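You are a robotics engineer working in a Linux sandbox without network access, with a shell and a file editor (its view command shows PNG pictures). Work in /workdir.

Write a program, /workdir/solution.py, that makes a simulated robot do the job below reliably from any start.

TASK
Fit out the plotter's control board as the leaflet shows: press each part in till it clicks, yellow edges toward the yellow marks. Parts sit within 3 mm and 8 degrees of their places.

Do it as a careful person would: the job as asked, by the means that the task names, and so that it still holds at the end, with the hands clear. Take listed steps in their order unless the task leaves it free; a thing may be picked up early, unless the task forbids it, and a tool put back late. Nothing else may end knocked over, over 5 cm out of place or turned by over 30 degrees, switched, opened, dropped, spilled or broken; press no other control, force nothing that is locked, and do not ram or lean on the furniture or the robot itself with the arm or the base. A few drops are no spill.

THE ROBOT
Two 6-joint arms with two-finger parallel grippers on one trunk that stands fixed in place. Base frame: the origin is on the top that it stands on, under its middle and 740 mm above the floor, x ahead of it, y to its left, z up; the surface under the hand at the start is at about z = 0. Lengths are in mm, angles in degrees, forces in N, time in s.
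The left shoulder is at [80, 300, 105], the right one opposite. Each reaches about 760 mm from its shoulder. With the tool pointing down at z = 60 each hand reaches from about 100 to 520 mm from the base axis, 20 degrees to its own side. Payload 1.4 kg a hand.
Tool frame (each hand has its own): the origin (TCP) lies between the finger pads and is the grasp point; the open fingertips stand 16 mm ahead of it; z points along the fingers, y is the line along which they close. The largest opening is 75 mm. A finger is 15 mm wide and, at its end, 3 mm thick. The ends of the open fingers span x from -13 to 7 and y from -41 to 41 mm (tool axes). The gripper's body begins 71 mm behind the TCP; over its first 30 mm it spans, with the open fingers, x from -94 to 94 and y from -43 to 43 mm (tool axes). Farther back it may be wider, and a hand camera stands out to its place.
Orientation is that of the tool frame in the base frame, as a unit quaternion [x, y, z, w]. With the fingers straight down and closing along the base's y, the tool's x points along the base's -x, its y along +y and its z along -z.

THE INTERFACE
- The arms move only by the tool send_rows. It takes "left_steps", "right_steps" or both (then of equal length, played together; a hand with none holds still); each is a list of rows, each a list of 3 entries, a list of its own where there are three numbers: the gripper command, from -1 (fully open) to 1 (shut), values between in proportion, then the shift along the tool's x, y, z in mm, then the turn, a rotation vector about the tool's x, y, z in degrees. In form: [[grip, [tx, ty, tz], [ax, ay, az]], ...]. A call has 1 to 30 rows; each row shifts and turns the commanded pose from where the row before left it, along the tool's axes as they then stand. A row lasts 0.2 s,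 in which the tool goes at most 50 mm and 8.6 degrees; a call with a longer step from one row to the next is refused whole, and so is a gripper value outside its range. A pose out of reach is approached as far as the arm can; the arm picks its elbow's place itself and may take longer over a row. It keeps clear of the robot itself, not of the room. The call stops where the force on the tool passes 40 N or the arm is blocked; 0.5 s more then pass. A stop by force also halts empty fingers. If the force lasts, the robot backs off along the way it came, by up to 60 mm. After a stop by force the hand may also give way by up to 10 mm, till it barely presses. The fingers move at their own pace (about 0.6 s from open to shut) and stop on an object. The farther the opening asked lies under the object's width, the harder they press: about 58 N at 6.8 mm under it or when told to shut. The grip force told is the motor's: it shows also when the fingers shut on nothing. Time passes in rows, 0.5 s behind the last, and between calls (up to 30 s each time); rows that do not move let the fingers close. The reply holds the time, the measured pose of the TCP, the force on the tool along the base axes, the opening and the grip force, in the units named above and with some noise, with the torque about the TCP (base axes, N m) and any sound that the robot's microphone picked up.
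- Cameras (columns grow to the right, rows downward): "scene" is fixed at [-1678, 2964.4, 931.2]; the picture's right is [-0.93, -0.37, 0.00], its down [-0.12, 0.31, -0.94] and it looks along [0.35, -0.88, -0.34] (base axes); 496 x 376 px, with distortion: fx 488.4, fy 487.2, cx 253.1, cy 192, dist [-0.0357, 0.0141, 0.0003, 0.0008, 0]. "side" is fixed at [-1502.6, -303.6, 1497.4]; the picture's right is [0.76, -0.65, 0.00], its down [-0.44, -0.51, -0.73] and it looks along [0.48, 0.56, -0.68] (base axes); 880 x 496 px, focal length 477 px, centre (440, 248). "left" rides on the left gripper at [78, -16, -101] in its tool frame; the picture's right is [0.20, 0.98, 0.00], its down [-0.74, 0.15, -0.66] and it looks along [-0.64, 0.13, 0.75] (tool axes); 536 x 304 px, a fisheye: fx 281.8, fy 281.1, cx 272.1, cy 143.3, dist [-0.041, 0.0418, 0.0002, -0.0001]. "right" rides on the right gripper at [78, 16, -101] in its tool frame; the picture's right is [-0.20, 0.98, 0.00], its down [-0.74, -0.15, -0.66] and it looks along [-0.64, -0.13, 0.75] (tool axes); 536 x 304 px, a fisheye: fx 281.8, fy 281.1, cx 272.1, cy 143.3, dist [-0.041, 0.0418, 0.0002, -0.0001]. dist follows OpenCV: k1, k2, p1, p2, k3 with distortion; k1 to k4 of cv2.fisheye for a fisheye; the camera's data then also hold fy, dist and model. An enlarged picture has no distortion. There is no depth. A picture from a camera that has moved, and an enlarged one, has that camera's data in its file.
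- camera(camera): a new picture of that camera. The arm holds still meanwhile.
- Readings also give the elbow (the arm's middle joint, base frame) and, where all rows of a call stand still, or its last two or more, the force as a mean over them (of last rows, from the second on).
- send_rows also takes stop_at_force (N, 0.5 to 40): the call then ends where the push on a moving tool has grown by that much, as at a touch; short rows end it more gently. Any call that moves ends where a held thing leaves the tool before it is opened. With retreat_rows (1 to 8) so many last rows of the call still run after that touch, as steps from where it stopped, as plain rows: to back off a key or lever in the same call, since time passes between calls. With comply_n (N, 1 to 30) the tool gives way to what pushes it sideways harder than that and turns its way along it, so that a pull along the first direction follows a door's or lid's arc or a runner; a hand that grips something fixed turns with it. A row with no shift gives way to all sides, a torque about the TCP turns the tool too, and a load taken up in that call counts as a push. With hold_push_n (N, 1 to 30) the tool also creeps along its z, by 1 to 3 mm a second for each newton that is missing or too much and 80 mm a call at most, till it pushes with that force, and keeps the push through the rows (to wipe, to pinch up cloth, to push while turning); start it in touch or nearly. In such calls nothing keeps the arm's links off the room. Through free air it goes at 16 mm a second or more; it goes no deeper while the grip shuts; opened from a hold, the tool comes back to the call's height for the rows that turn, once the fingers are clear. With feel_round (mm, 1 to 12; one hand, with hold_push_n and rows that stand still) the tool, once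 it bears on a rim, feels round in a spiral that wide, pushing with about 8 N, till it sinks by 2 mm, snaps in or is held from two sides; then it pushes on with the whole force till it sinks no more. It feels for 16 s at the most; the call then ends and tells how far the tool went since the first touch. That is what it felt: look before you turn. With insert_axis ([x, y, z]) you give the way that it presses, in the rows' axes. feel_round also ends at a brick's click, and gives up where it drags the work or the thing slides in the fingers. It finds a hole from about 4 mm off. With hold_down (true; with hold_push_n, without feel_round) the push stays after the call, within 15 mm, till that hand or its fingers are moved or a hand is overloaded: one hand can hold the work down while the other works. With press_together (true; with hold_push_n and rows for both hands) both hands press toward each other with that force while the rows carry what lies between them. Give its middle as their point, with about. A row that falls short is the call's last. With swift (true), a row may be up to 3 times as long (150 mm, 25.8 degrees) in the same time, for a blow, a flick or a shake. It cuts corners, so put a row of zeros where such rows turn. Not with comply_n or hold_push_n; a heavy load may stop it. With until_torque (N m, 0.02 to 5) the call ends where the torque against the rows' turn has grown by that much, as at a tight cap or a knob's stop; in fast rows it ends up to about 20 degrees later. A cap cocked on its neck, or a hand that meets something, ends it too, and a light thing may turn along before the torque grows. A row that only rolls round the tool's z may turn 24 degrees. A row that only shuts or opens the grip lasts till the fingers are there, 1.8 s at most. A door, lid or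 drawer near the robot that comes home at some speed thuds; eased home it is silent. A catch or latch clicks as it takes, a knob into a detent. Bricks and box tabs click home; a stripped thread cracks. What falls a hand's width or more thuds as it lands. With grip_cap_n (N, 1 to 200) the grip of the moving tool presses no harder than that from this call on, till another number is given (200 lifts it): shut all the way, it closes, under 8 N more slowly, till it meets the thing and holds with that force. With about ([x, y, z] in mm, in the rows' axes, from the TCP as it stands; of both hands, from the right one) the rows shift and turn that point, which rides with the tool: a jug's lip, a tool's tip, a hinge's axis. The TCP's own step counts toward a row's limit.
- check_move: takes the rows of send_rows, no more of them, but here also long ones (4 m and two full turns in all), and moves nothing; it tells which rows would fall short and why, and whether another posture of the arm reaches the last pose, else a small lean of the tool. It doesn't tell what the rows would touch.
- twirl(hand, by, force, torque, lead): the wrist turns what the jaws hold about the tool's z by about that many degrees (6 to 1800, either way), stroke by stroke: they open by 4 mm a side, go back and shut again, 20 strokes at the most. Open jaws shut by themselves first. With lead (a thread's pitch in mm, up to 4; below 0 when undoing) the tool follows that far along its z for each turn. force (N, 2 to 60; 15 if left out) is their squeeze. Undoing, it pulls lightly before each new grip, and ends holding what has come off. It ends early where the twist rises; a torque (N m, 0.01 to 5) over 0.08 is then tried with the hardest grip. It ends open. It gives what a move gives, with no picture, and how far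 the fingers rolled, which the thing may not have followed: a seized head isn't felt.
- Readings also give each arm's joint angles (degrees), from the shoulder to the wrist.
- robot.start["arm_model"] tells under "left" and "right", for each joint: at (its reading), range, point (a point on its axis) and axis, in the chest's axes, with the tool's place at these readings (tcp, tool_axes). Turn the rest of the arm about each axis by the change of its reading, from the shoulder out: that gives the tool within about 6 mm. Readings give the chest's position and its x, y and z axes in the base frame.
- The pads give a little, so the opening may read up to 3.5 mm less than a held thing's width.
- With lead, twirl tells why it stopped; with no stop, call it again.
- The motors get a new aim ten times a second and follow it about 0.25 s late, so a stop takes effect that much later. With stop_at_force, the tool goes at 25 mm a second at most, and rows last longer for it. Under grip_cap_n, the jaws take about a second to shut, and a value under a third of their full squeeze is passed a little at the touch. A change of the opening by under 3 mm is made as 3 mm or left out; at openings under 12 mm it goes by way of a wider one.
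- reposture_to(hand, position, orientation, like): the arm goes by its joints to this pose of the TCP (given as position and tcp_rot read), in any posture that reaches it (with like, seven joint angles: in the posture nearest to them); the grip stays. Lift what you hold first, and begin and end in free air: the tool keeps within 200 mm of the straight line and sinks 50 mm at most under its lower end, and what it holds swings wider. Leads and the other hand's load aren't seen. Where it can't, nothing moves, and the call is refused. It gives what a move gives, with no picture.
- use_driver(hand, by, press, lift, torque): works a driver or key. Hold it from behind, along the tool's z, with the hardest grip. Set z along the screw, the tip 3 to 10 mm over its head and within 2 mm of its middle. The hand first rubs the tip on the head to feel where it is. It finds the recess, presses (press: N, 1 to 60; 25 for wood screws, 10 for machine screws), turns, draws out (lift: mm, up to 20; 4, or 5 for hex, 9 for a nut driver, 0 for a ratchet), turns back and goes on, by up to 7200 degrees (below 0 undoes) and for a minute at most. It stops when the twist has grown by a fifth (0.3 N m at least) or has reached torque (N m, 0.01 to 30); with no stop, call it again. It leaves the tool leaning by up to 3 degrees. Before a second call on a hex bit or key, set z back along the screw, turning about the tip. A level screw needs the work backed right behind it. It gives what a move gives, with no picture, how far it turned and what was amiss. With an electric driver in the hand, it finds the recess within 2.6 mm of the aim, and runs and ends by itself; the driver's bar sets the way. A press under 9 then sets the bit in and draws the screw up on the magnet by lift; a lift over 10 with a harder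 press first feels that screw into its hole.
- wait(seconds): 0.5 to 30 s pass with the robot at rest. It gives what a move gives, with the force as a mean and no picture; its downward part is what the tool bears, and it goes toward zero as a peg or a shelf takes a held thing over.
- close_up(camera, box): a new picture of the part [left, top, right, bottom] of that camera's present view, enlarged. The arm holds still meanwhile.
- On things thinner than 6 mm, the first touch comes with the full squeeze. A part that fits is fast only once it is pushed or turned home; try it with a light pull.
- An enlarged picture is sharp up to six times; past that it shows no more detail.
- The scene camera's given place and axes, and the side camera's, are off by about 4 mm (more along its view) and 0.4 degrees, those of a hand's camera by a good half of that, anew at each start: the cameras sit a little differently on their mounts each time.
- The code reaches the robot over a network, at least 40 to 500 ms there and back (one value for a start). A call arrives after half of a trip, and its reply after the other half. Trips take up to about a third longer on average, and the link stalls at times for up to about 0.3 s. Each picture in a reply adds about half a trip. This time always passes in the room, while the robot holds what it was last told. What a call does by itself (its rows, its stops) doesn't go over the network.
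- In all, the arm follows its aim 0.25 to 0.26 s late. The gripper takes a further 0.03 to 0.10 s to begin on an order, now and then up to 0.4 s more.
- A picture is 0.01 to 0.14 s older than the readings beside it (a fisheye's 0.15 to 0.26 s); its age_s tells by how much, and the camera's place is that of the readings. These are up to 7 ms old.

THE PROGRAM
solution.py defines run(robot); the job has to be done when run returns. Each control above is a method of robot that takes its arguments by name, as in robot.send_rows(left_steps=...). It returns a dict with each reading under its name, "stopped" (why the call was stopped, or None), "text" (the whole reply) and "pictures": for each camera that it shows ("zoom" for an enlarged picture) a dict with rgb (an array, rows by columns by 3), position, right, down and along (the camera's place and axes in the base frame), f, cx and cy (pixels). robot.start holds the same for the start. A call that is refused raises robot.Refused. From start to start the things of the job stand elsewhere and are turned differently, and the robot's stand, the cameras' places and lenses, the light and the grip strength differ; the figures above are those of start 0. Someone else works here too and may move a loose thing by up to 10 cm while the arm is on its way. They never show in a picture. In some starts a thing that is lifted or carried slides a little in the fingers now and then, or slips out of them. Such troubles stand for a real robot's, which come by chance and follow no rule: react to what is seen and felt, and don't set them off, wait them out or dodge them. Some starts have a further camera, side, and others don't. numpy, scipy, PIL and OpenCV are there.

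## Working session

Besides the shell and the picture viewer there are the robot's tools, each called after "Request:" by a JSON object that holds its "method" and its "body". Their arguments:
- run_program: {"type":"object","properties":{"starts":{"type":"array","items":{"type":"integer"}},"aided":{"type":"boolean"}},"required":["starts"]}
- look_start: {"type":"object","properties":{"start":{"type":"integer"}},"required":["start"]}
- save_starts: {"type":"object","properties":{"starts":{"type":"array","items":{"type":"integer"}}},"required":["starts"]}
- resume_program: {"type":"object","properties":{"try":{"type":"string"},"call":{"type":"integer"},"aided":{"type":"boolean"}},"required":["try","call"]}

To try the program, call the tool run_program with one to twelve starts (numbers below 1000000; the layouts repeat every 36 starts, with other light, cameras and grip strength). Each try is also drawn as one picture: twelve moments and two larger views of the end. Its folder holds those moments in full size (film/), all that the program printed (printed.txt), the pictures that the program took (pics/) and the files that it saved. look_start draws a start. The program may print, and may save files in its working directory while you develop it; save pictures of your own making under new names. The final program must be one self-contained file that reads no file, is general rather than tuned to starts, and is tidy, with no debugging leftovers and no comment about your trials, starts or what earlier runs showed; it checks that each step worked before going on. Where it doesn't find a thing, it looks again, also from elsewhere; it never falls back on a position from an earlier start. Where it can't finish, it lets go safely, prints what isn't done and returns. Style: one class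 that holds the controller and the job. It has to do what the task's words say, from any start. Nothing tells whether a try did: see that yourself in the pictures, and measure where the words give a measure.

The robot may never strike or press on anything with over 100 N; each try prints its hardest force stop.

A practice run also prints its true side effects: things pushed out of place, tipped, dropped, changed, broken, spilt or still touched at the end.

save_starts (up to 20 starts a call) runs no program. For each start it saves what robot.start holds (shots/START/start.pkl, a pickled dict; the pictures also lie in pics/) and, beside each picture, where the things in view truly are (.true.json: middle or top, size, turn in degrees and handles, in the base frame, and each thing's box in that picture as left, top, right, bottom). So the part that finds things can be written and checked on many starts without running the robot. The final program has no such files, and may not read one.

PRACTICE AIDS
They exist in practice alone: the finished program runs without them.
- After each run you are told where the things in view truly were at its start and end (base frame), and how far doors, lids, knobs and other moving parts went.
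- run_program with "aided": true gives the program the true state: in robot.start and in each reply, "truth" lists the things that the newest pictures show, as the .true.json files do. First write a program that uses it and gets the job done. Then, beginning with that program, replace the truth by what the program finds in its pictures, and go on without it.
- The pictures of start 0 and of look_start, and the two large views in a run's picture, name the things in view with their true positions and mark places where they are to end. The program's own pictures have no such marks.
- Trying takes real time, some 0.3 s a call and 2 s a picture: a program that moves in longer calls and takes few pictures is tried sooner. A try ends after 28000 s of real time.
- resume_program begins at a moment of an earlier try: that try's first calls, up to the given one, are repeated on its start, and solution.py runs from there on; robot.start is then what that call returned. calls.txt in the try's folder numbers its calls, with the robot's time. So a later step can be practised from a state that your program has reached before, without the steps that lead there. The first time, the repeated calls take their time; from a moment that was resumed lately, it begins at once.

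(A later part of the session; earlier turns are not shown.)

```bash
cd /workdir; cat src/a_geom.py src/b_shape.py src/c_view.py
```

```text
"""Fits the loose parts into the plotter's control board with two arms and their hand cameras.

Lengths are in mm and angles in degrees. Poses are 4 x 4 matrices.
"""
import itertools
from contextlib import suppress
from functools import lru_cache
from types import SimpleNamespace as Record

import cv2
import numpy as np
from scipy.optimize import least_squares
from scipy.spatial import ConvexHull
from scipy.spatial.transform import Rotation

# ---------------------------------------------------------------- poses

X, Y, Z = np.eye(3)


def norm(v):
    return np.linalg.norm(v, axis=-1)


def unit(v):
    return v / (norm(v)[..., None] + 1e-12)


def pose(rotation=np.eye(3), position=(0, 0, 0)):
    rotation, position = np.asarray(rotation, float), np.asarray(position, float)
    T = np.zeros(np.broadcast_shapes(rotation.shape[:-2], position.shape[:-1]) + (4, 4))
    T[..., :3, :3], T[..., :3, 3], T[..., 3, 3] = rotation, position, 1
    return T


def shift(*position):
    return pose(position=position[0] if len(position) == 1 else position)


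def turn(axis, angle):
    """Rotation about coordinate axis 0, 1 or 2."""
    a = np.radians(angle)
    i, j = (axis + 1) % 3, (axis + 2) % 3
    T = np.zeros(np.shape(a) + (4, 4))
    T[..., axis, axis] = T[..., 3, 3] = 1
    T[..., i, i] = T[..., j, j] = np.cos(a)
    T[..., j, i], T[..., i, j] = np.sin(a), -np.sin(a)
    return T


def spin(vector):
    return pose(Rotation.from_rotvec(vector, degrees=True).as_matrix())


def twist(T):
    return Rotation.from_matrix(T[..., :3, :3]).as_rotvec(degrees=True)


def inv(T):
    R = np.swapaxes(T[..., :3, :3], -1, -2)
    return pose(R, -(R @ T[..., :3, 3:])[..., 0])


def carry(T, points):
    """Points of a frame, seen from the frame that it stands in."""
    if np.ndim(points) == 1:
        return T[..., :3, :3] @ points + T[..., :3, 3]
    return points @ np.swapaxes(T[..., :3, :3], -1, -2) + T[..., None, :3, 3]


def nudge(T, step, about):
    """T shifted by step[:3] and turned by step[3:] about one of its own points."""
    centre = carry(T, about)
    return shift(centre + step[:3]) @ spin(step[3:]) @ shift(-centre) @ T


def difference(T, U, about=np.zeros(3)):
    """The step that nudges U to T."""
    return np.concatenate([carry(T, about) - carry(U, about), twist(T @ inv(U))], -1)


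def facing(direction):
    """A rotation whose z axis lies along direction."""
    z = unit(np.asarray(direction, float))
    x = unit(np.cross(Y if abs(z[1]) < .99 else X, z))
    return pose(np.array([x, np.cross(z, x), z]).T)


def directions(count):
    k = np.arange(count) + .5
    z, a = 1 - 2 * k / count, k * np.pi * (3 - 5 ** .5)
    return np.c_[np.sqrt(1 - z * z) * np.cos(a), np.sqrt(1 - z * z) * np.sin(a), z]


def grid(*axes):
    return np.stack(np.meshgrid(*axes, indexing='ij'), -1).reshape(-1, len(axes))


# ---------------------------------------------------------------- convex solids

FACES = 12


def solid(corners):
    """The outward planes of the convex hull of some corners."""
    planes = np.unique(ConvexHull(corners).equations.round(5), axis=0)
    return np.resize(planes, (FACES, 4))


def cuboid(low, high):
    return np.resize(np.r_[np.c_[np.eye(3), -np.array(high)], np.c_[-np.eye(3), low]], (FACES, 4))


def placed(T, solids):
    return solids @ inv(T)


def gap(points, solids):
    """Distance of each point from the nearest solid; never too large, and negative inside."""
    flat = np.reshape(points, (-1, 3)).astype('f4')
    nearest = np.full(len(flat), 999, 'f4')
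    for planes in np.asarray(solids, 'f4'):
        np.minimum(nearest, (planes[:, :3] @ flat.T + planes[:, 3:]).max(0), out=nearest)
    return nearest.reshape(np.shape(points)[:-1])


def hidden(eye, points, solids, margin=0.):
    """Which points have a solid between them and the eye."""
    behind = np.zeros(len(points), bool)
    for planes in solids:
        start, rate = planes[:, :3] @ eye + planes[:, 3] - margin, planes[:, :3] @ (points - eye).T + 1e-9
        t = -start[:, None] / rate
        enter, leave = np.where(rate < 0, t, 0).max(0), np.where(rate > 0, t, 1).min(0)
        behind |= np.maximum(enter, 0) < np.minimum(leave, 1)
    return behind


# ---------------------------------------------------------------- the robot

SIDE = {'left': 1, 'right': -1}
OTHER = {'left': 'right', 'right': 'left'}
LOW = np.array([-148., -88, 2, -88, 2, -118])
HIGH = np.array([173., 118, 175, 88, 178, 118])
FLANGE = pose([[0, 0, 1], [0, 1, 0], [-1, 0, 0]], (166.3, 0, -44))
OPEN = 75.
TIP = 15.6


def arm_model(hand, errors=np.zeros(14)):
    """An arm with given errors: its joints' offsets, the give of three joints under load, and its base's shift and tilt."""
    return Record(hand=hand, side=SIDE[hand], errors=errors,
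                  base=shift(errors[9:12] + (60, 300 * SIDE[hand], 105)) @ spin([*errors[12:], 0]))


def misreading(arm, joints):
    """How far the joints truly stand from their readings."""
    lean, fore, pitch = np.moveaxis(np.radians(np.cumsum(joints[..., 1:4], -1) - (0, 107, 90)), -1, 0)
    loads = np.cumsum([1.3 * np.cos(pitch), 4.3 * np.cos(fore), 7.1 * np.sin(lean)], 0)[::-1]
    return arm.errors[:6] + np.moveaxis(loads, 0, -1) * arm.errors[6:9] @ np.eye(6)[1:4]


def links(arm, joints):
    """Frames of the upper arm, forearm, wrist and tool."""
    s, q = arm.side, np.moveaxis(joints + misreading(arm, joints), -1, 0)
    upper = arm.base @ turn(2, -s * q[0]) @ shift(20, 0, 0) @ turn(1, q[1])
    fore = upper @ shift(0, 0, 264) @ turn(1, q[2] - 90)
    wrist = fore @ shift(245, 0, 60) @ turn(1, q[3])
    tool = wrist @ shift(74, 0, 0) @ turn(2, s * (q[4] - 90)) @ turn(0, -s * q[5]) @ FLANGE
    return upper, fore, wrist, tool


def forward(arm, joints):
    return links(arm, joints)[3]


def backward(arm, T):
    """Joint readings for tool poses; NaN where the arm is too short."""
    s, flange = arm.side, inv(arm.base) @ T @ inv(FLANGE)
    x, y, z = np.moveaxis(flange[..., :3, 3], -1, 0)
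    heading = np.degrees(np.arctan2(y, x))
    M = turn(2, -heading) @ flange
    yaw = np.degrees(np.arcsin(np.clip(M[..., 1, 0], -1, 1)))
    pitch = np.arctan2(-M[..., 2, 0], M[..., 0, 0])
    pitch += 2 * np.pi * (pitch < -1.75)
    roll = np.degrees(np.arctan2(-M[..., 1, 2], M[..., 1, 1]))
    r, z = np.hypot(x, y) - 20 - 74 * np.cos(pitch), z + 74 * np.sin(pitch)
    cosine = (264 ** 2 + r * r + z * z - 245 ** 2 - 60 ** 2) / (2 * 264 * np.hypot(r, z))
    lean = np.arctan2(r, z) - np.arccos(np.where(np.abs(cosine) > 1, np.nan, cosine))
    fore = np.arctan2(264 * np.cos(lean) - z, r - 264 * np.sin(lean)) + np.arctan2(60, 245)
    lean, fore, pitch = np.degrees([lean, fore, pitch])
    true = np.stack([-s * heading, lean, fore - lean + 90, pitch - fore, 90 + s * yaw, -s * roll], -1)
    return true - misreading(arm, true - misreading(arm, true - arm.errors[:6]))


def slack(arm, joints):
    """How far the joints are from their limits; negative out of reach."""
    error = misreading(arm, joints)
    return np.nan_to_num(np.minimum(joints + np.minimum(error, 0) - LOW, HIGH - joints - np.maximum(error, 0)).min(-1), nan=-99)


def jacobian(arm, joints):
    """Tool shift and turn for one degree of each joint."""
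    return difference(forward(arm, joints + .01 * np.eye(6)), forward(arm, joints)).T / .01


def paced(arm, start, goal, speed):
    """Rows along a straight line of joint angles, none longer than speed."""
    tools = forward(arm, np.linspace(start, goal, 21))
    steps = inv(tools[:-1]) @ tools[1:]
    count = int(20 * max(norm(steps[:, :3, 3]).max() / speed, norm(twist(steps)).max() / 8)) + 1
    return np.linspace(start, goal, count + 1)[1:]


FINGER = [(15.6, -5, 2.9), (-12, -27.5, 7.8), (-31, -52, 15.8), (-56, -96, 27), (-66, -96, 27)]


def finger_corners(width, sections):
    """Corners of a finger between sections given as z, rear x and thickness."""
    return np.array([(x, width / 2 + y, z) for z, rear, thick in sections for x in (6.8, rear) for y in (0, thick)])


@lru_cache(None)
def gripper_solids(hand, width):
    fingers = [solid(finger_corners(width, FINGER[k:k + 2]) * (1, s, 1)) for k in range(4) for s in (1, -1)]
    y = -18 * SIDE[hand]
    body = [cuboid((-96, -43, -92), (13, 43, -64)), cuboid((-96, -31, -170), (-13, 31, -92)),
            cuboid((-13, y - 12, -132), (80, y + 12, -110)), cuboid((72, y - 20, -138), (112, y + 20, -96))]
    return np.array(fingers + body)


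@lru_cache(None)
def finger_points(width):
    """Points on both fingers, closest together at their ends."""
    z = np.r_[TIP:4:-2, 4:-16:-4, -16:-67:-10]
    rear, thick = (np.interp(-z, [-f[0] for f in FINGER], [f[k] for f in FINGER]) for k in (1, 2))
    points = np.array([(x, width / 2 + y, z[i]) for i in range(len(z))
                       for x in np.linspace(6.8, rear[i], 6) for y in (0, thick[i])])
    return np.r_[points, points * (1, -1, 1)]


@lru_cache(None)
def body_points(hand):
    y = -18 * SIDE[hand]
    return np.r_[grid(np.linspace(-96, 13, 5), (-43, 0, 43), (-64, -92)), grid((-96, -13), (-31, 31), (-115, -150)),
                 grid((20, 50), (y,), (-120,)), grid((72, 112), (y - 20, y + 20), (-96, -138))]


def arm_points(arm, joints):
    """Points along the middle of the arm's links."""
    upper, fore, wrist, tool = links(arm, joints)
    along = np.linspace(0, 1, 6)[:, None]
    return np.concatenate([carry(upper, along * (0, 0, 264)), carry(fore, along * (205, 0, 0) + (40, 0, 60)),
                           carry(wrist, along[::5] * (74, 0, 0)), carry(tool, np.array([(-44., 0, -125)]))], -2)
# ---------------------------------------------------------------- shapes made of blocks

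# Looks of each material after white balance on the bench top: how common it is, the mean of
# (log brightness, red minus blue, green excess) and the six entries of the spread's Cholesky factor.
LOOKS = {
#LOOKS
}
MATERIALS = [*LOOKS, 'metal', 'pins', 'none']
M = Record(**{name: index for index, name in enumerate(MATERIALS)})


def span(middle, size):
    return middle - size / 2, middle + size / 2


def block(material, x, y, z, bevel=0., axis=-1):
    """A box, or a cylinder along the given axis; an extent is two ends or a centred size."""
    return MATERIALS.index(material), [span(0, e) if np.isscalar(e) else e for e in (x, y, z)], bevel, axis


CREASE, FLAT, CURVED = range(3)


def block_edges(low, high, bevel, axis, step):
    """Samples of a block's edges: point, tangent, the two faces' normals, rounding and sort."""
    middle, half, axes = (low + high) / 2, (high - low) / 2 - bevel, np.eye(3)
    flat = half.min() + bevel < .03

    def spaced(length):
        count = int(max(length, 0) / step + .5)
        return (np.arange(count) + .5) / max(count, 1) * 2 - 1

    if axis >= 0:
        along, u, v, radius = axes[axis], axes[axis - 1], axes[axis - 2], half[axis - 1]
        for a in np.pi * spaced(2 * np.pi * radius):
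            out = np.cos(a) * u + np.sin(a) * v
            for s in (1,) if flat else (1, -1):
                yield middle + radius * out + s * half * along, np.cross(along, out), s * along, out, bevel, int(flat)
        for a, s in itertools.product(spaced(2 * half[axis]), (1, -1)):
            yield middle + a * half * along, s * along, u, v, radius + bevel, CURVED
        return
    for k, s, t in itertools.product(range(3), (1, -1), (1, -1)):
        if not (flat and (s if half[k - 1] < half[k - 2] else t) < 0):
            u, v = s * axes[k - 1], t * axes[k - 2]
            for a in spaced(2 * half[k] - .6):
                yield middle + half * (u + v) + a * (half[k] - .3) * axes[k], axes[k], u, v, bevel, int(flat)


def make_shape(blocks, step):
    material, extent, bevel, axis = map(np.array, zip(*blocks))
    low, high = extent[..., 0].astype(float), extent[..., 1].astype(float)
    samples = [(*edge, k) for k in range(len(blocks)) if material[k] != M.pins
               for edge in block_edges(low[k], high[k], bevel[k], axis[k], step)]
    edges = Record(**dict(zip(('point', 'tangent', 'u', 'v', 'rounding', 'sort', 'block'), map(np.array, zip(*samples)))))
    bulky = (high - low).min(1) > .6
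    centre = (low.min(0) + high.max(0)) / 2
    return Record(material=np.append(material, M.none), low=low, high=high, axis=axis, edges=edges, centre=centre,
                  radius=norm(high.max(0) - centre), solids=np.array([*map(cuboid, low[bulky], high[bulky])]),
                  corners=np.concatenate([grid(*e) for e in extent[bulky]]))


def cast(shape, eye, rays, skip=None):
    """For each ray: how far along it the shape is met, which block (-1 for none) and which face."""
    rays = np.where(np.abs(rays) < 1e-6, 1e-6, rays).astype('f4')
    low, high = (shape.low - eye).astype('f4'), (shape.high - eye).astype('f4')
    a, b = low.T[:, None] / rays.T[..., None], high.T[:, None] / rays.T[..., None]
    enter, leave = np.minimum(a, b), np.maximum(a, b)
    for k in np.nonzero(shape.axis >= 0)[0]:
        across = [shape.axis[k] - 1, shape.axis[k] - 2]
        (x, y), (dx, dy), radius = (low + high)[k, across] / 2, rays[:, across].T, (high - low)[k, across[0]] / 2
        square = dx * dx + dy * dy
        middle, depth = (dx * x + dy * y) / square, radius ** 2 / square - ((dx * y - dy * x) / square) ** 2
        depth = np.sign(depth) * np.sqrt(np.abs(depth))
        enter[across, :, k], leave[across, :, k] = middle - depth, middle + depth
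    near, each = enter.max(0), np.arange(len(rays))
    near[(near > leave.min(0)) | (near < 0)] = np.inf
    if skip is not None:
        near[each, skip] = np.inf
    first = near.argmin(1)
    return near[each, first], np.where(np.isfinite(near[each, first]), first, -1), enter[:, each, first].argmax(0)


def outline(shape, eye, wanted=None):
    """The edge samples that show from an eye in the shape's frame, with the materials on both sides."""
    e = shape.edges
    toward = unit(eye - e.point)
    a, b = (e.u * toward).sum(1) > 0, (e.v * toward).sum(1) > 0
    out = np.cross(e.tangent, toward)
    shows = (a | b | (e.sort != CREASE)) & (norm(out) > .15)
    out = unit(out) * np.where(e.sort == CURVED, 1, np.sign((out * (e.u + e.v)).sum(1)))[:, None]
    point = e.point + e.rounding[:, None] * np.where((a & b & (e.sort == CREASE))[:, None], (e.u + e.v) * .5 ** .5, out)
    i = np.nonzero(shows if wanted is None else shows & wanted(point))[0]
    i = i[cast(shape, eye, point[i] - eye, e.block[i])[0] > 1 - .25 / norm(point[i] - eye)]
    beyond = .35 + .42 * (e.rounding * (e.sort != CURVED))[i, None]
    _, inner, inner_face = cast(shape, eye, point[i] - eye - .35 * out[i])
    _, outer, outer_face = cast(shape, eye, point[i] - eye + beyond * out[i])
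    inner, outer = shape.material[inner], shape.material[outer]
    keep = ((inner != outer) | (inner_face != outer_face)) & (inner != M.pins) & (outer != M.pins)
    i = i[keep]
    return Record(index=i, point=point[i], tangent=e.tangent[i], out=out[i], inner=inner[keep], outer=outer[keep])
# ---------------------------------------------------------------- pictures

WIDTH, HEIGHT = 536, 304


def camera_pose(picture):
    axes = np.array([picture['right'], picture['down'], picture['along']]).T
    return pose(Rotation.from_matrix(axes).as_matrix(), picture['position'])


def lens_of(picture):
    return Record(focal=np.array([picture['f'], picture.get('fy', picture['f'])]), bend=picture.get('dist'),
                  centre=np.array([picture['cx'], picture['cy']]) - .5, size=np.array(picture['rgb'].shape[1::-1]))


def pixels(lens, points):
    """Where points given in the camera's frame fall in the picture."""
    if lens.bend is None:
        return lens.focal * points[..., :2] / np.maximum(points[..., 2:], 1) + lens.centre
    out = norm(points[..., :2]) + 1e-9
    angle = np.arctan2(out, points[..., 2])
    bent = angle * (1 + angle ** 2 * np.polyval(lens.bend[::-1], angle ** 2))
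    return lens.focal * (bent / out)[..., None] * points[..., :2] + lens.centre


def project(view, points):
    return pixels(view.lens, carry(inv(view.eye), points))


def within(lens, uv, border=0):
    return ((uv >= border) & (uv <= lens.size - 1 - border)).all(-1)


def sample(image, uv):
    """The picture's values at pixels given as rows by columns by 2."""
    uv = uv.astype('f4')
    return cv2.remap(image, uv[..., 0], uv[..., 1], cv2.INTER_LINEAR, borderMode=cv2.BORDER_REPLICATE)
```

```bash
cd /workdir; cat src/d_seeing.py src/e_things.py
```

```text
# ---------------------------------------------------------------- colours and edges

BENCH = np.array([100., 132, 156])


def bench_colour(pictures):
    """The usual colour of the blue bench top in some pictures of one camera."""
    rgb = np.concatenate([picture[::3, ::3].reshape(-1, 3) for picture in pictures]).astype(float)
    red, green, blue = rgb.T
    return np.median(rgb[(blue > 1.25 * red) & (green > 1.1 * red) & (blue > green) & (green > 70)], 0)


def tones(rgb):
    red, green, blue = np.moveaxis(rgb + 8, -1, 0)
    total = red + green + blue
    return np.stack([np.log(total / 3), (red - blue) / total, (2 * green - red - blue) / total], -1)


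@lru_cache(None)
def colour_table():
    """For each colour and material, how far the colour speaks for that material (-1 to 1)."""
    tone = tones(grid(*[(np.arange(64) + .5) ** 2 / 64 ** 2 * 290] * 3))
    density = []
    for look in LOOKS.values():
        spread = np.zeros((3, 3))
        spread[np.tril_indices(3)] = look[4:]
        distance = (((tone - look[1:4]) @ np.linalg.inv(spread).T) ** 2).sum(1)
        density.append((1 + distance / 12) ** -7.5 / np.diag(spread).prod())
    density, common = np.array(density, 'f4').T, np.array([look[0] for look in LOOKS.values()], 'f4')
    others = (density @ common)[:, None] - density * common + .5
    return np.c_[(density - others) / (density + others), np.zeros((len(tone), 3), 'f4')].T.copy()


def evidence(view, material, blur=0.):
    """A map of how far each pixel speaks for a material."""
    if 'colour' not in view.cache:
        level = np.minimum(np.sqrt(cv2.GaussianBlur(view.rgb * view.gain.astype('f4'), (0, 0), .7) / 290) * 64, 63).astype(int)
        view.cache['colour'] = level @ (4096, 64, 1)
    if (material, blur) not in view.cache:
        sharp = colour_table()[material][view.cache['colour']]
        view.cache[material, blur] = cv2.GaussianBlur(sharp, (0, 0), blur) if blur else sharp
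    return view.cache[material, blur]


def contrast(view, blur):
    """The picture in channels whose steps count alike as edges."""
    if blur not in view.cache:
        mix = np.float32([[.4, .5, .1], [1.4, -1.4, 0], [.7, .7, -1.4]])
        view.cache[blur] = cv2.GaussianBlur(np.sqrt(view.rgb.astype('f4') + 6) @ mix.T, (0, 0), blur)
    return view.cache[blur]


def shows(view, points, border=3, margin=.7):
    """Which points lie in the picture with nothing of the robot or other known things before them."""
    local = carry(inv(view.eye), points)
    seen = (local[:, 2] > 20) & within(view.lens, pixels(view.lens, local), border)
    seen[seen] = ~hidden(view.eye[:3, 3], points[seen], view.blockers, margin)
    return seen


def find_edges(view, points, tangents, reach):
    """For points on expected edges: the offset in pixels to the nearest clear edge, its weight,
    and how the offset changes as the point moves."""
    uv = project(view, points)
    along = unit(project(view, points + .1 * tangents) - uv)
    normal, step = along[:, ::-1] * (-1, 1), max(.7, reach / 8)
    offsets = np.arange(-14, 15) * step
    line, image = uv[:, None] + offsets[:, None] * normal[:, None], contrast(view, 1. if step < 1.5 else 2.)
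    profile = sum(sample(image, line + s * (2 * step + 1) * along[:, None]) for s in (-1, 0, 1)) / 3
    slope = norm(profile[:, 2:] - profile[:, :-2]) / (2 * step) ** .5
    before, here, after = slope[:, :-2], slope[:, 1:-1], slope[:, 2:]
    offsets = offsets[2:-2] + step * np.clip((after - before) / (4 * here - 2 * after - 2 * before + 1e-6), -.5, .5)
    strength = ((here >= before) & (here > after)) * here ** 2 / (here ** 2 + .35 ** 2)
    best = np.arange(len(uv)), (strength * np.exp(-.5 * (offsets / reach) ** 2)).argmax(1)
    rate = ((project(view, points[:, None] + .1 * np.eye(3)) - uv[:, None]) * normal[:, None]).sum(2) / .1
    return offsets[best], strength[best], rate


def seen_outline(shape, T, view):
    if hasattr(shape, 'lines'):
        return shape.lines
    return outline(shape, carry(inv(T), view.eye[:3, 3]), lambda points: shows(view, carry(T, points)))


def belief(T, shift_error, turn_error):
    """A pose with the inverse covariance of its error, as a nudge about the shape's centre."""
    return Record(T=T, weight=np.diag(np.r_[np.ones(3) * shift_error, np.ones(3) * turn_error] ** -2.), fit=0., count=0)


def loosened(known, shift_error, turn_error):
    spread = np.linalg.inv(known.weight) + np.linalg.inv(belief(known.T, shift_error, turn_error).weight)
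    return Record(**{**vars(known), 'weight': np.linalg.inv(spread)})


def refine(shape, views, prior, start=None, reaches=(16, 10, 6, 4, 3, 2)):
    """Fits a shape's pose to the edges in some views. The result's fit is the share of edges that were found."""
    T = prior.T if start is None else start
    for reach in reaches:
        rows = []
        for view in views:
            lines = seen_outline(shape, T, view)
            if len(lines.index) > 5:
                points = carry(T, lines.point)
                offset, strength, rate = find_edges(view, points, lines.tangent @ T[:3, :3].T, reach)
                turning = np.radians(np.cross(points - carry(T, shape.centre), rate))
                rows.append(np.c_[offset, strength, np.where(lines.inner == lines.outer, .4, 1), rate, turning])
        if not rows:
            return Record(T=T, weight=prior.weight, fit=0., count=0)
        rows = np.concatenate(rows)
        (offset, strength, trust), J = rows[:, :3].T, rows[:, 3:]
        drift, step = difference(prior.T, T, shape.centre), np.zeros(6)
        for _ in range(5):
            w = strength * trust / (1 + ((offset - J @ step) / (.4 * reach)) ** 2) ** 2 / reach ** 2
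            weight = (J.T * w) @ J + prior.weight
            step = np.linalg.solve(weight, (J.T * w) @ offset + prior.weight @ drift)
        T = nudge(T, step, shape.centre)
    fit = np.average(strength * np.exp(-.5 * ((offset - J @ step) / 1.5) ** 2), weights=trust)
    return Record(T=T, weight=weight, fit=float(fit), count=len(offset))


def edge_field(view, blur):
    """The edges at each pixel, as the cosine and sine of twice the angle across them."""
    if 'edges' not in view.cache:
        dx, dy = (cv2.Sobel(contrast(view, 1.), -1, *order) / 8 for order in ((1, 0), (0, 1)))
        view.cache['edges'] = np.dstack([dx * dx - dy * dy, 2 * dx * dy]).reshape(*dx.shape[:2], 2, 3).sum(3)
        view.cache['edges'] /= (dx * dx + dy * dy).sum(2, keepdims=True) + .04
    return cv2.GaussianBlur(view.cache['edges'], (0, 0), blur)


def hunt(shape, view, prior, size=1500, keep=3):
    """Like refine, for a pose that may be so far off that the nearest edges are the wrong ones."""
    lines, random = seen_outline(shape, prior.T, view), np.random.default_rng(0)
    if len(lines.index) < 20:
        return refine(shape, [view], prior)
    pick = random.permutation(len(lines.index))[:220]
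    points, tangents = carry(prior.T, lines.point[pick]), lines.tangent[pick] @ prior.T[:3, :3].T
    uv = project(view, points)
    rate = np.stack([project(view, carry(nudge(prior.T, .1 * step, shape.centre), lines.point[pick])) - uv for step in np.eye(6)]) / .1
    along = unit(project(view, points + .1 * tangents) - uv)
    trust = np.where(lines.inner == lines.outer, .4, 1)[pick]
    wanted = np.c_[along[:, 1] ** 2 - along[:, 0] ** 2, -2 * along.prod(1)] * (trust / trust.sum())[:, None]
    across = (rate * along[:, ::-1] * (-1, 1)).sum(2)
    metric = across @ across.T / len(pick)
    steps = random.normal(size=(2 * size, 6)) @ np.linalg.cholesky(np.linalg.inv(prior.weight)).T
    for blur in (6, 5, 4, 3, 2.2, 1.5):
        field = sample(edge_field(view, blur), uv.astype('f4') + np.tensordot(steps.astype('f4'), rate.astype('f4'), 1))
        score = field.reshape(len(steps), -1) @ wanted.ravel() - .004 * (steps @ prior.weight * steps).sum(1)
        best = []
        for step in steps[np.argsort(-score)[:200]]:
            if len(best) < 10 and all((step - other) @ metric @ (step - other) > 20 for other in best):
                best.append(step)
        noise = random.normal(size=(size, 6)) @ np.linalg.cholesky(np.linalg.inv(8 * metric / blur ** 2 + prior.weight)).T
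        steps = np.r_[best, np.array(best)[(len(best) * random.random(size) ** 1.5).astype(int)] + noise]
    return max((refine(shape, [view], prior, nudge(prior.T, step, shape.centre), (5, 3, 2, 2)) for step in best[:keep]),
               key=lambda found: found.fit)


def merged(shape, known, found, view):
    """Weighs a pose fitted in one view, whose distance is its weakest side, against what was known."""
    sight = np.r_[carry(found.T, shape.centre) - view.eye[:3, 3], 0, 0, 0]
    spread = np.linalg.inv(found.weight) + .01 ** 2 * np.outer(sight, sight) + np.diag(np.repeat([.15, .6], 3) ** 2)
    weight = np.linalg.inv(spread) + known.weight
    step = np.linalg.solve(weight, known.weight @ difference(known.T, found.T, shape.centre))
    return nudge(found.T, step, shape.centre), weight


def swarm(points, materials, signs, views, T, spreads, random, about=np.zeros(3), size=1500, rounds=7):
    """Searches round T for the pose at which tinted points fall on their colours."""
    mean, spread, best = np.zeros(6), np.diag(np.square(spreads)), None
    for _ in range(rounds):
        steps = mean + random.normal(size=(size, 6)) @ np.linalg.cholesky(spread + 1e-6 * np.eye(6)).T
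        poses = pose(position=carry(T, about) + steps[:, :3]) @ spin(steps[:, 3:]) @ pose(T[:3, :3]) @ shift(-about)
        score = np.zeros(size)
        for view in views:
            uv = pixels(view.lens, carry(inv(view.eye) @ poses, points).astype('f4'))
            seen = in_sight(view, uv)
            for material in np.unique(materials):
                pick = materials == material
                score += (sample(evidence(view, material, 1.5), uv[:, pick]) * seen[:, pick]) @ signs[pick]
        elite = steps[np.argsort(-score)[:size // 30]]
        if best is None or score.max() > best[0]:
            best = score.max(), poses[score.argmax()]
        mean, spread = elite[:10].mean(0), 1.2 * np.cov(elite.T)
    return best[1], best[0] / np.abs(signs).sum()


def in_sight(view, uv):
    """1 at the pixels that lie in the picture and are not filled by the hand's own fingers, else 0."""
    if 'clear' not in view.cache:
        view.cache['clear'] = np.pad(np.ones(view.lens.size[::-1] - 2, 'f4'), 1)
        for a, s in itertools.product(range(len(FINGER) - 1), (1, -1)):
            corners = finger_corners(view.width, FINGER[a:a + 2]) * (1, s, 1)
            hull = cv2.convexHull(project(view, carry(view.tool, corners)).clip(-5000, 5000).astype('i4'))
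            cv2.fillConvexPoly(view.cache['clear'], hull, 0)
    return sample(view.cache['clear'], uv)
# ---------------------------------------------------------------- the things of the job

BOARD_TOP = 16.6
SOCKET_TOP = 9.3
KINDS = {  # main colour and its patch's radius, height of the shoulder on the socket, the socket's colour, size and slots
    'controller': ('blue', 8, 6.2, 'black', (41, 20.6), [(0, s * 7.62, 37.1, 1.56) for s in (1, -1)]),
    'display': ('grey', 9, 6.2, 'black', (23.2, 30.3), [(0, s * 12.5, 19.3, 1.56) for s in (1, -1)]),
    'stepper': ('red', 5, 6.2, 'black', (18, 23.15), [(s * 6.35, 0, 1.56, 19.2) for s in (1, -1)]),
    'fuse': ('purple', 5, 6.4, 'black', (18.6, 5.1), [(s * 4.6, 0, 5.7, 1.3) for s in (1, -1)]),
    'relay': ('grey', 7, 7, 'black', (10.4, 18.1), [(0, s * 6.5, 6.5, 1.3) for s in (1, -1)]),
    'motor plug': ('green', 6, 7.9, 'green', (24.3, 11.2), [(0, 0, 20.4, 7.2)]),
    'power plug': ('orange', 5, 7.9, 'orange', (14.9, 11.2), [(0, 0, 10.8, 7.2)]),
    'knob': ('black', 6, 0, 'metal', (14, 14), [])}
KINDS = {kind: Record(**dict(zip(('colour', 'blob', 'shoulder', 'socket', 'size', 'slots'), row))) for kind, row in KINDS.items()}
UNMARKED = ('fuse', 'knob')

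# The leaflet's steps: which part goes where on the board.
STEPS = [('controller', -66, -42), ('display', 12, -42), ('stepper', -80, 6), ('stepper', -35, 6), ('stepper', 10, 6),
         ('fuse', 50, 6), ('relay', 90, 6), ('motor plug', -80, 52), ('motor plug', -35, 52), ('motor plug', 10, 52),
         ('power plug', 66, 52), ('knob', 80, -42)]
NESTS = [[('stepper', -60, 30), ('controller', 35, 30), ('fuse', -60, -30), ('stepper', -10, -30), ('stepper', 40, -30)],
         [('display', -52, 30), ('relay', 10, 30), ('motor plug', 60, 30), ('motor plug', -60, -30),
          ('power plug', -5, -30), ('motor plug', 50, -30)]]


def pin_rows(kind):
    """A module's two headers and their pins."""
    blocks = []
    for x, y, width, depth in KINDS[kind].slots:
        blocks += [block('black', span(x, width + 1), span(y, depth + 1), (6.2, 8.5), .2),
                   block('pins', span(x, width - .85), span(y, depth - .85), (0, 6.2))]
    return blocks


def plug(colour, width, ways):
    blocks = [block(colour, width, 12.7, (7.9, 23.7), .6), block(colour, width - 2.35, 6.5, (0, 8.5), .3),
              block('yellow', width - 1.65, (-6.75, -2.7), (19.6, 23.8), .2)]
    for x in (np.arange(ways) - (ways - 1) / 2) * 5:
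        blocks += [block('black', span(x, 3.2), (-.05, 3.95), (23.7, 23.72)),
                   block('metal', span(x, 3.4), (-6.65, -6.35), span(14.55, 3.4), 0, 1)]
    return blocks


@lru_cache(None)
def part_shape(kind):
    """A part's frame has its origin under its middle, z up and the yellow edge toward -y."""
    return make_shape({
        'controller': [block('blue', 43.2, 18, (8.5, 10.1), .15), block('metal', (-5.95, 13.85), 11.5, (10.1, 17.7), .4),
                       block('metal', (-21.75, -14.5), 7.35, (10.1, 13.2), .7),
                       block('yellow', 26, (-9.55, -6.2), (9.7, 12), .3), *pin_rows('controller')],
        'display': [block('white', 38, 29, (8.5, 9.8), .15), block('white', 35.65, 19.85, (9.8, 16.5), .4),
                    block('black', 30.95, 15.05, (16.5, 16.52)), block('yellow', 24, (-14.85, -10.05), (9.7, 11.9), .3),
                    *pin_rows('display')],
        'stepper': [block('red', 15.25, 20.3, (8.5, 10.25), .15), block('metal', 10.6, (-4.5, 7.7), (13.8, 25.3)),
                    block('red', 10.6, (-4.5, 7.7), (10.25, 13.8)), block('yellow', 9, (-10.15, -5.7), (10.2, 15.05), .3),
                    *pin_rows('stepper')],
        'fuse': [block('purple', 18.4, 3.9, (6.4, 17.5), .3), block('purple', 18.7, 5.3, (17.5, 19.2), .3),
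                 *(block('metal', span(x, 5.4), .7, (0, 6.4)) for x in (4.6, -4.6))],
        'relay': [block('grey', 15.65, 22.15, (7, 32), .7), block('yellow', 15, (-11.25, -6.2), (25.8, 32.2), .2),
                  *(block('metal', 6, span(y, .8), (0, 7)) for y in (6.5, -6.5))],
        'motor plug': plug('green', 22, 4),
        'power plug': plug('orange', 12.4, 2),
        'knob': [block('black', 19, 19, (0, 17.5), .4, 2)]}[kind], .8)


def socket(kind, x, y, material, wall, top):
    (width, depth), slots = KINDS[kind].size, KINDS[kind].slots
    return [block(material, span(x, width + 2 * wall), span(y, depth + 2 * wall), (0, top)),
            *(block('metal', span(x + a, w), span(y + b, d), span(top, .02)) for a, b, w, d in slots)]


@lru_cache(None)
def board_shape():
    """The board's frame has y away from the yellow marks and z = 0 on its top."""
    blocks = [block('pcb', 225, 150, (-1.6, 0)), block('metal', 250, 170, (-BOARD_TOP, -13.4), .8),
              block('metal', 293.8, 23.6, (-BOARD_TOP, -14.7), .3)]
    for kind, x, y in STEPS:
        blocks += socket(kind, x, y, KINDS[kind].socket, 0, 7.7 if kind == 'knob' else SOCKET_TOP)
        if kind == 'knob':
            blocks.append(block('metal', span(x, 5.8), span(y, 5.8), (7.7, 18.9), 0, 2))
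        if kind not in UNMARKED:
            width, depth = KINDS[kind].size
            blocks.append(block('yellow', span(x, width + .4), span(y - depth / 2 - 3.4, 5.3), (0, .01)))
    for s, x in ((1, 100.1), (-1, -103)):
        blocks += [block('black', span(x, 6.9), span(36, 6.9), (0, 9), 0, 2),
                   block('metal', span(s * 137.2, 7.9), 7.9, (-14.7, -11.3), .4, 2),
                   *(block('metal', span(s * 106.1, 4.4), span(y, 4.4), (-13.4, 2.05), 0, 2) for y in (69.1, -69.1))]
    return make_shape(blocks, 2.)


@lru_cache(None)
def holder_shape(number):
    nests = [part for kind, x, y in NESTS[number] for part in socket(kind, x, y, 'pink', 2.5, 15.3)]
    return make_shape([block('pink', 176, 120, (0, 5), .5), *nests], 2.)


def seats_of(kind, x, y):
    """The poses in the board's frame that a fitted part may have."""
    return shift(x, y, SOCKET_TOP - KINDS[kind].shoulder) @ turn(2, np.arange(0, 360, {'knob': 15, 'fuse': 180}.get(kind, 360)))


def top_tints(shape, main):
    """Points for a search by colour: on a flat thing's top, round it, and on its coloured blocks."""
    low, high = shape.low[0], shape.high[0]
    xs, ys, z = np.linspace(low[0] + 4, high[0] - 4, 9), np.linspace(low[1] + 4, high[1] - 4, 7), high[2:]
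    inside = grid(xs, ys, z)
    inside = inside[shape.material[cast(shape, 5000 * Z, inside - 5000 * Z)[1]] == main]
    ring = np.r_[grid(xs, (low[1] - 6, high[1] + 6), z), grid((low[0] - 6, high[0] + 6), ys, z)]
    marked = np.isin(shape.material[:-1], (M.yellow, M.black, M.orange))
    marks = np.c_[(shape.low + shape.high)[marked, :2] / 2, shape.high[marked, 2]]
    return (np.r_[inside, ring, marks], np.r_[[main] * (len(inside) + len(ring)), shape.material[:-1][marked]],
            np.repeat([1, -1, 1.5], [len(inside), len(ring), len(marks)]))


def finger_outline(width, camera):
    """The edges of both open fingertips that stand out for the hand's own camera."""
    ends = np.array([((6.6, 3.37, 12.8), (6.6, 7.77, -12)), ((6.6, 7.77, -12), (6.6, 13.5, -25.7)),
                     ((6.6, 0, 14.8), (6.6, 1, 14.8)), ((6.6, 1.5, 15.56), (6.6, 2.2, 15.56)),
                     ((6.6, 0, 14.8), (-4.9, 0, 14.8)), ((-4.9, 0, 14.8), (-26.2, 0, -11.2))])
    a, b = np.repeat(ends + (0, width / 2, 0), 8, 0).swapaxes(0, 1)
    point, tangent = a + (b - a) * np.tile(np.linspace(.15, .85, 8), len(ends))[:, None], unit(b - a)
    index = np.arange(2 * len(point))
    return Record(centre=camera, lines=Record(index=index, point=np.r_[point, point * (1, -1, 1)],
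                                              tangent=np.r_[tangent, tangent * (1, -1, 1)], inner=index, outer=index + 1))


@lru_cache(None)
def leaflet_shape():
    """The leaflet's frame has its origin at the middle of its foot, and y up the sheet."""
    return make_shape([block('white', 420, (0, 297), (-1, 0))], 6.)


def leaflet_tints():
    xs, ys = np.linspace(-200, 200, 17), np.linspace(10, 287, 12)
    margin, inside = np.r_[grid(xs, (6, 291), (0,)), grid((-204, 204), ys, (0,))], grid(xs[::2], ys[::2], (0,))
    foot, ring = grid(xs, (-3,), (9, 25)), np.r_[grid(xs, (307,), (0,)), grid((-219, 219), ys, (0,))]
    counts = [len(points) for points in (margin, inside, foot, ring)]
    return np.r_[margin, inside, foot, ring], np.repeat([M.white, M.table, M.table, M.white], counts), np.repeat([1, -.5, 1, -1], counts)
```

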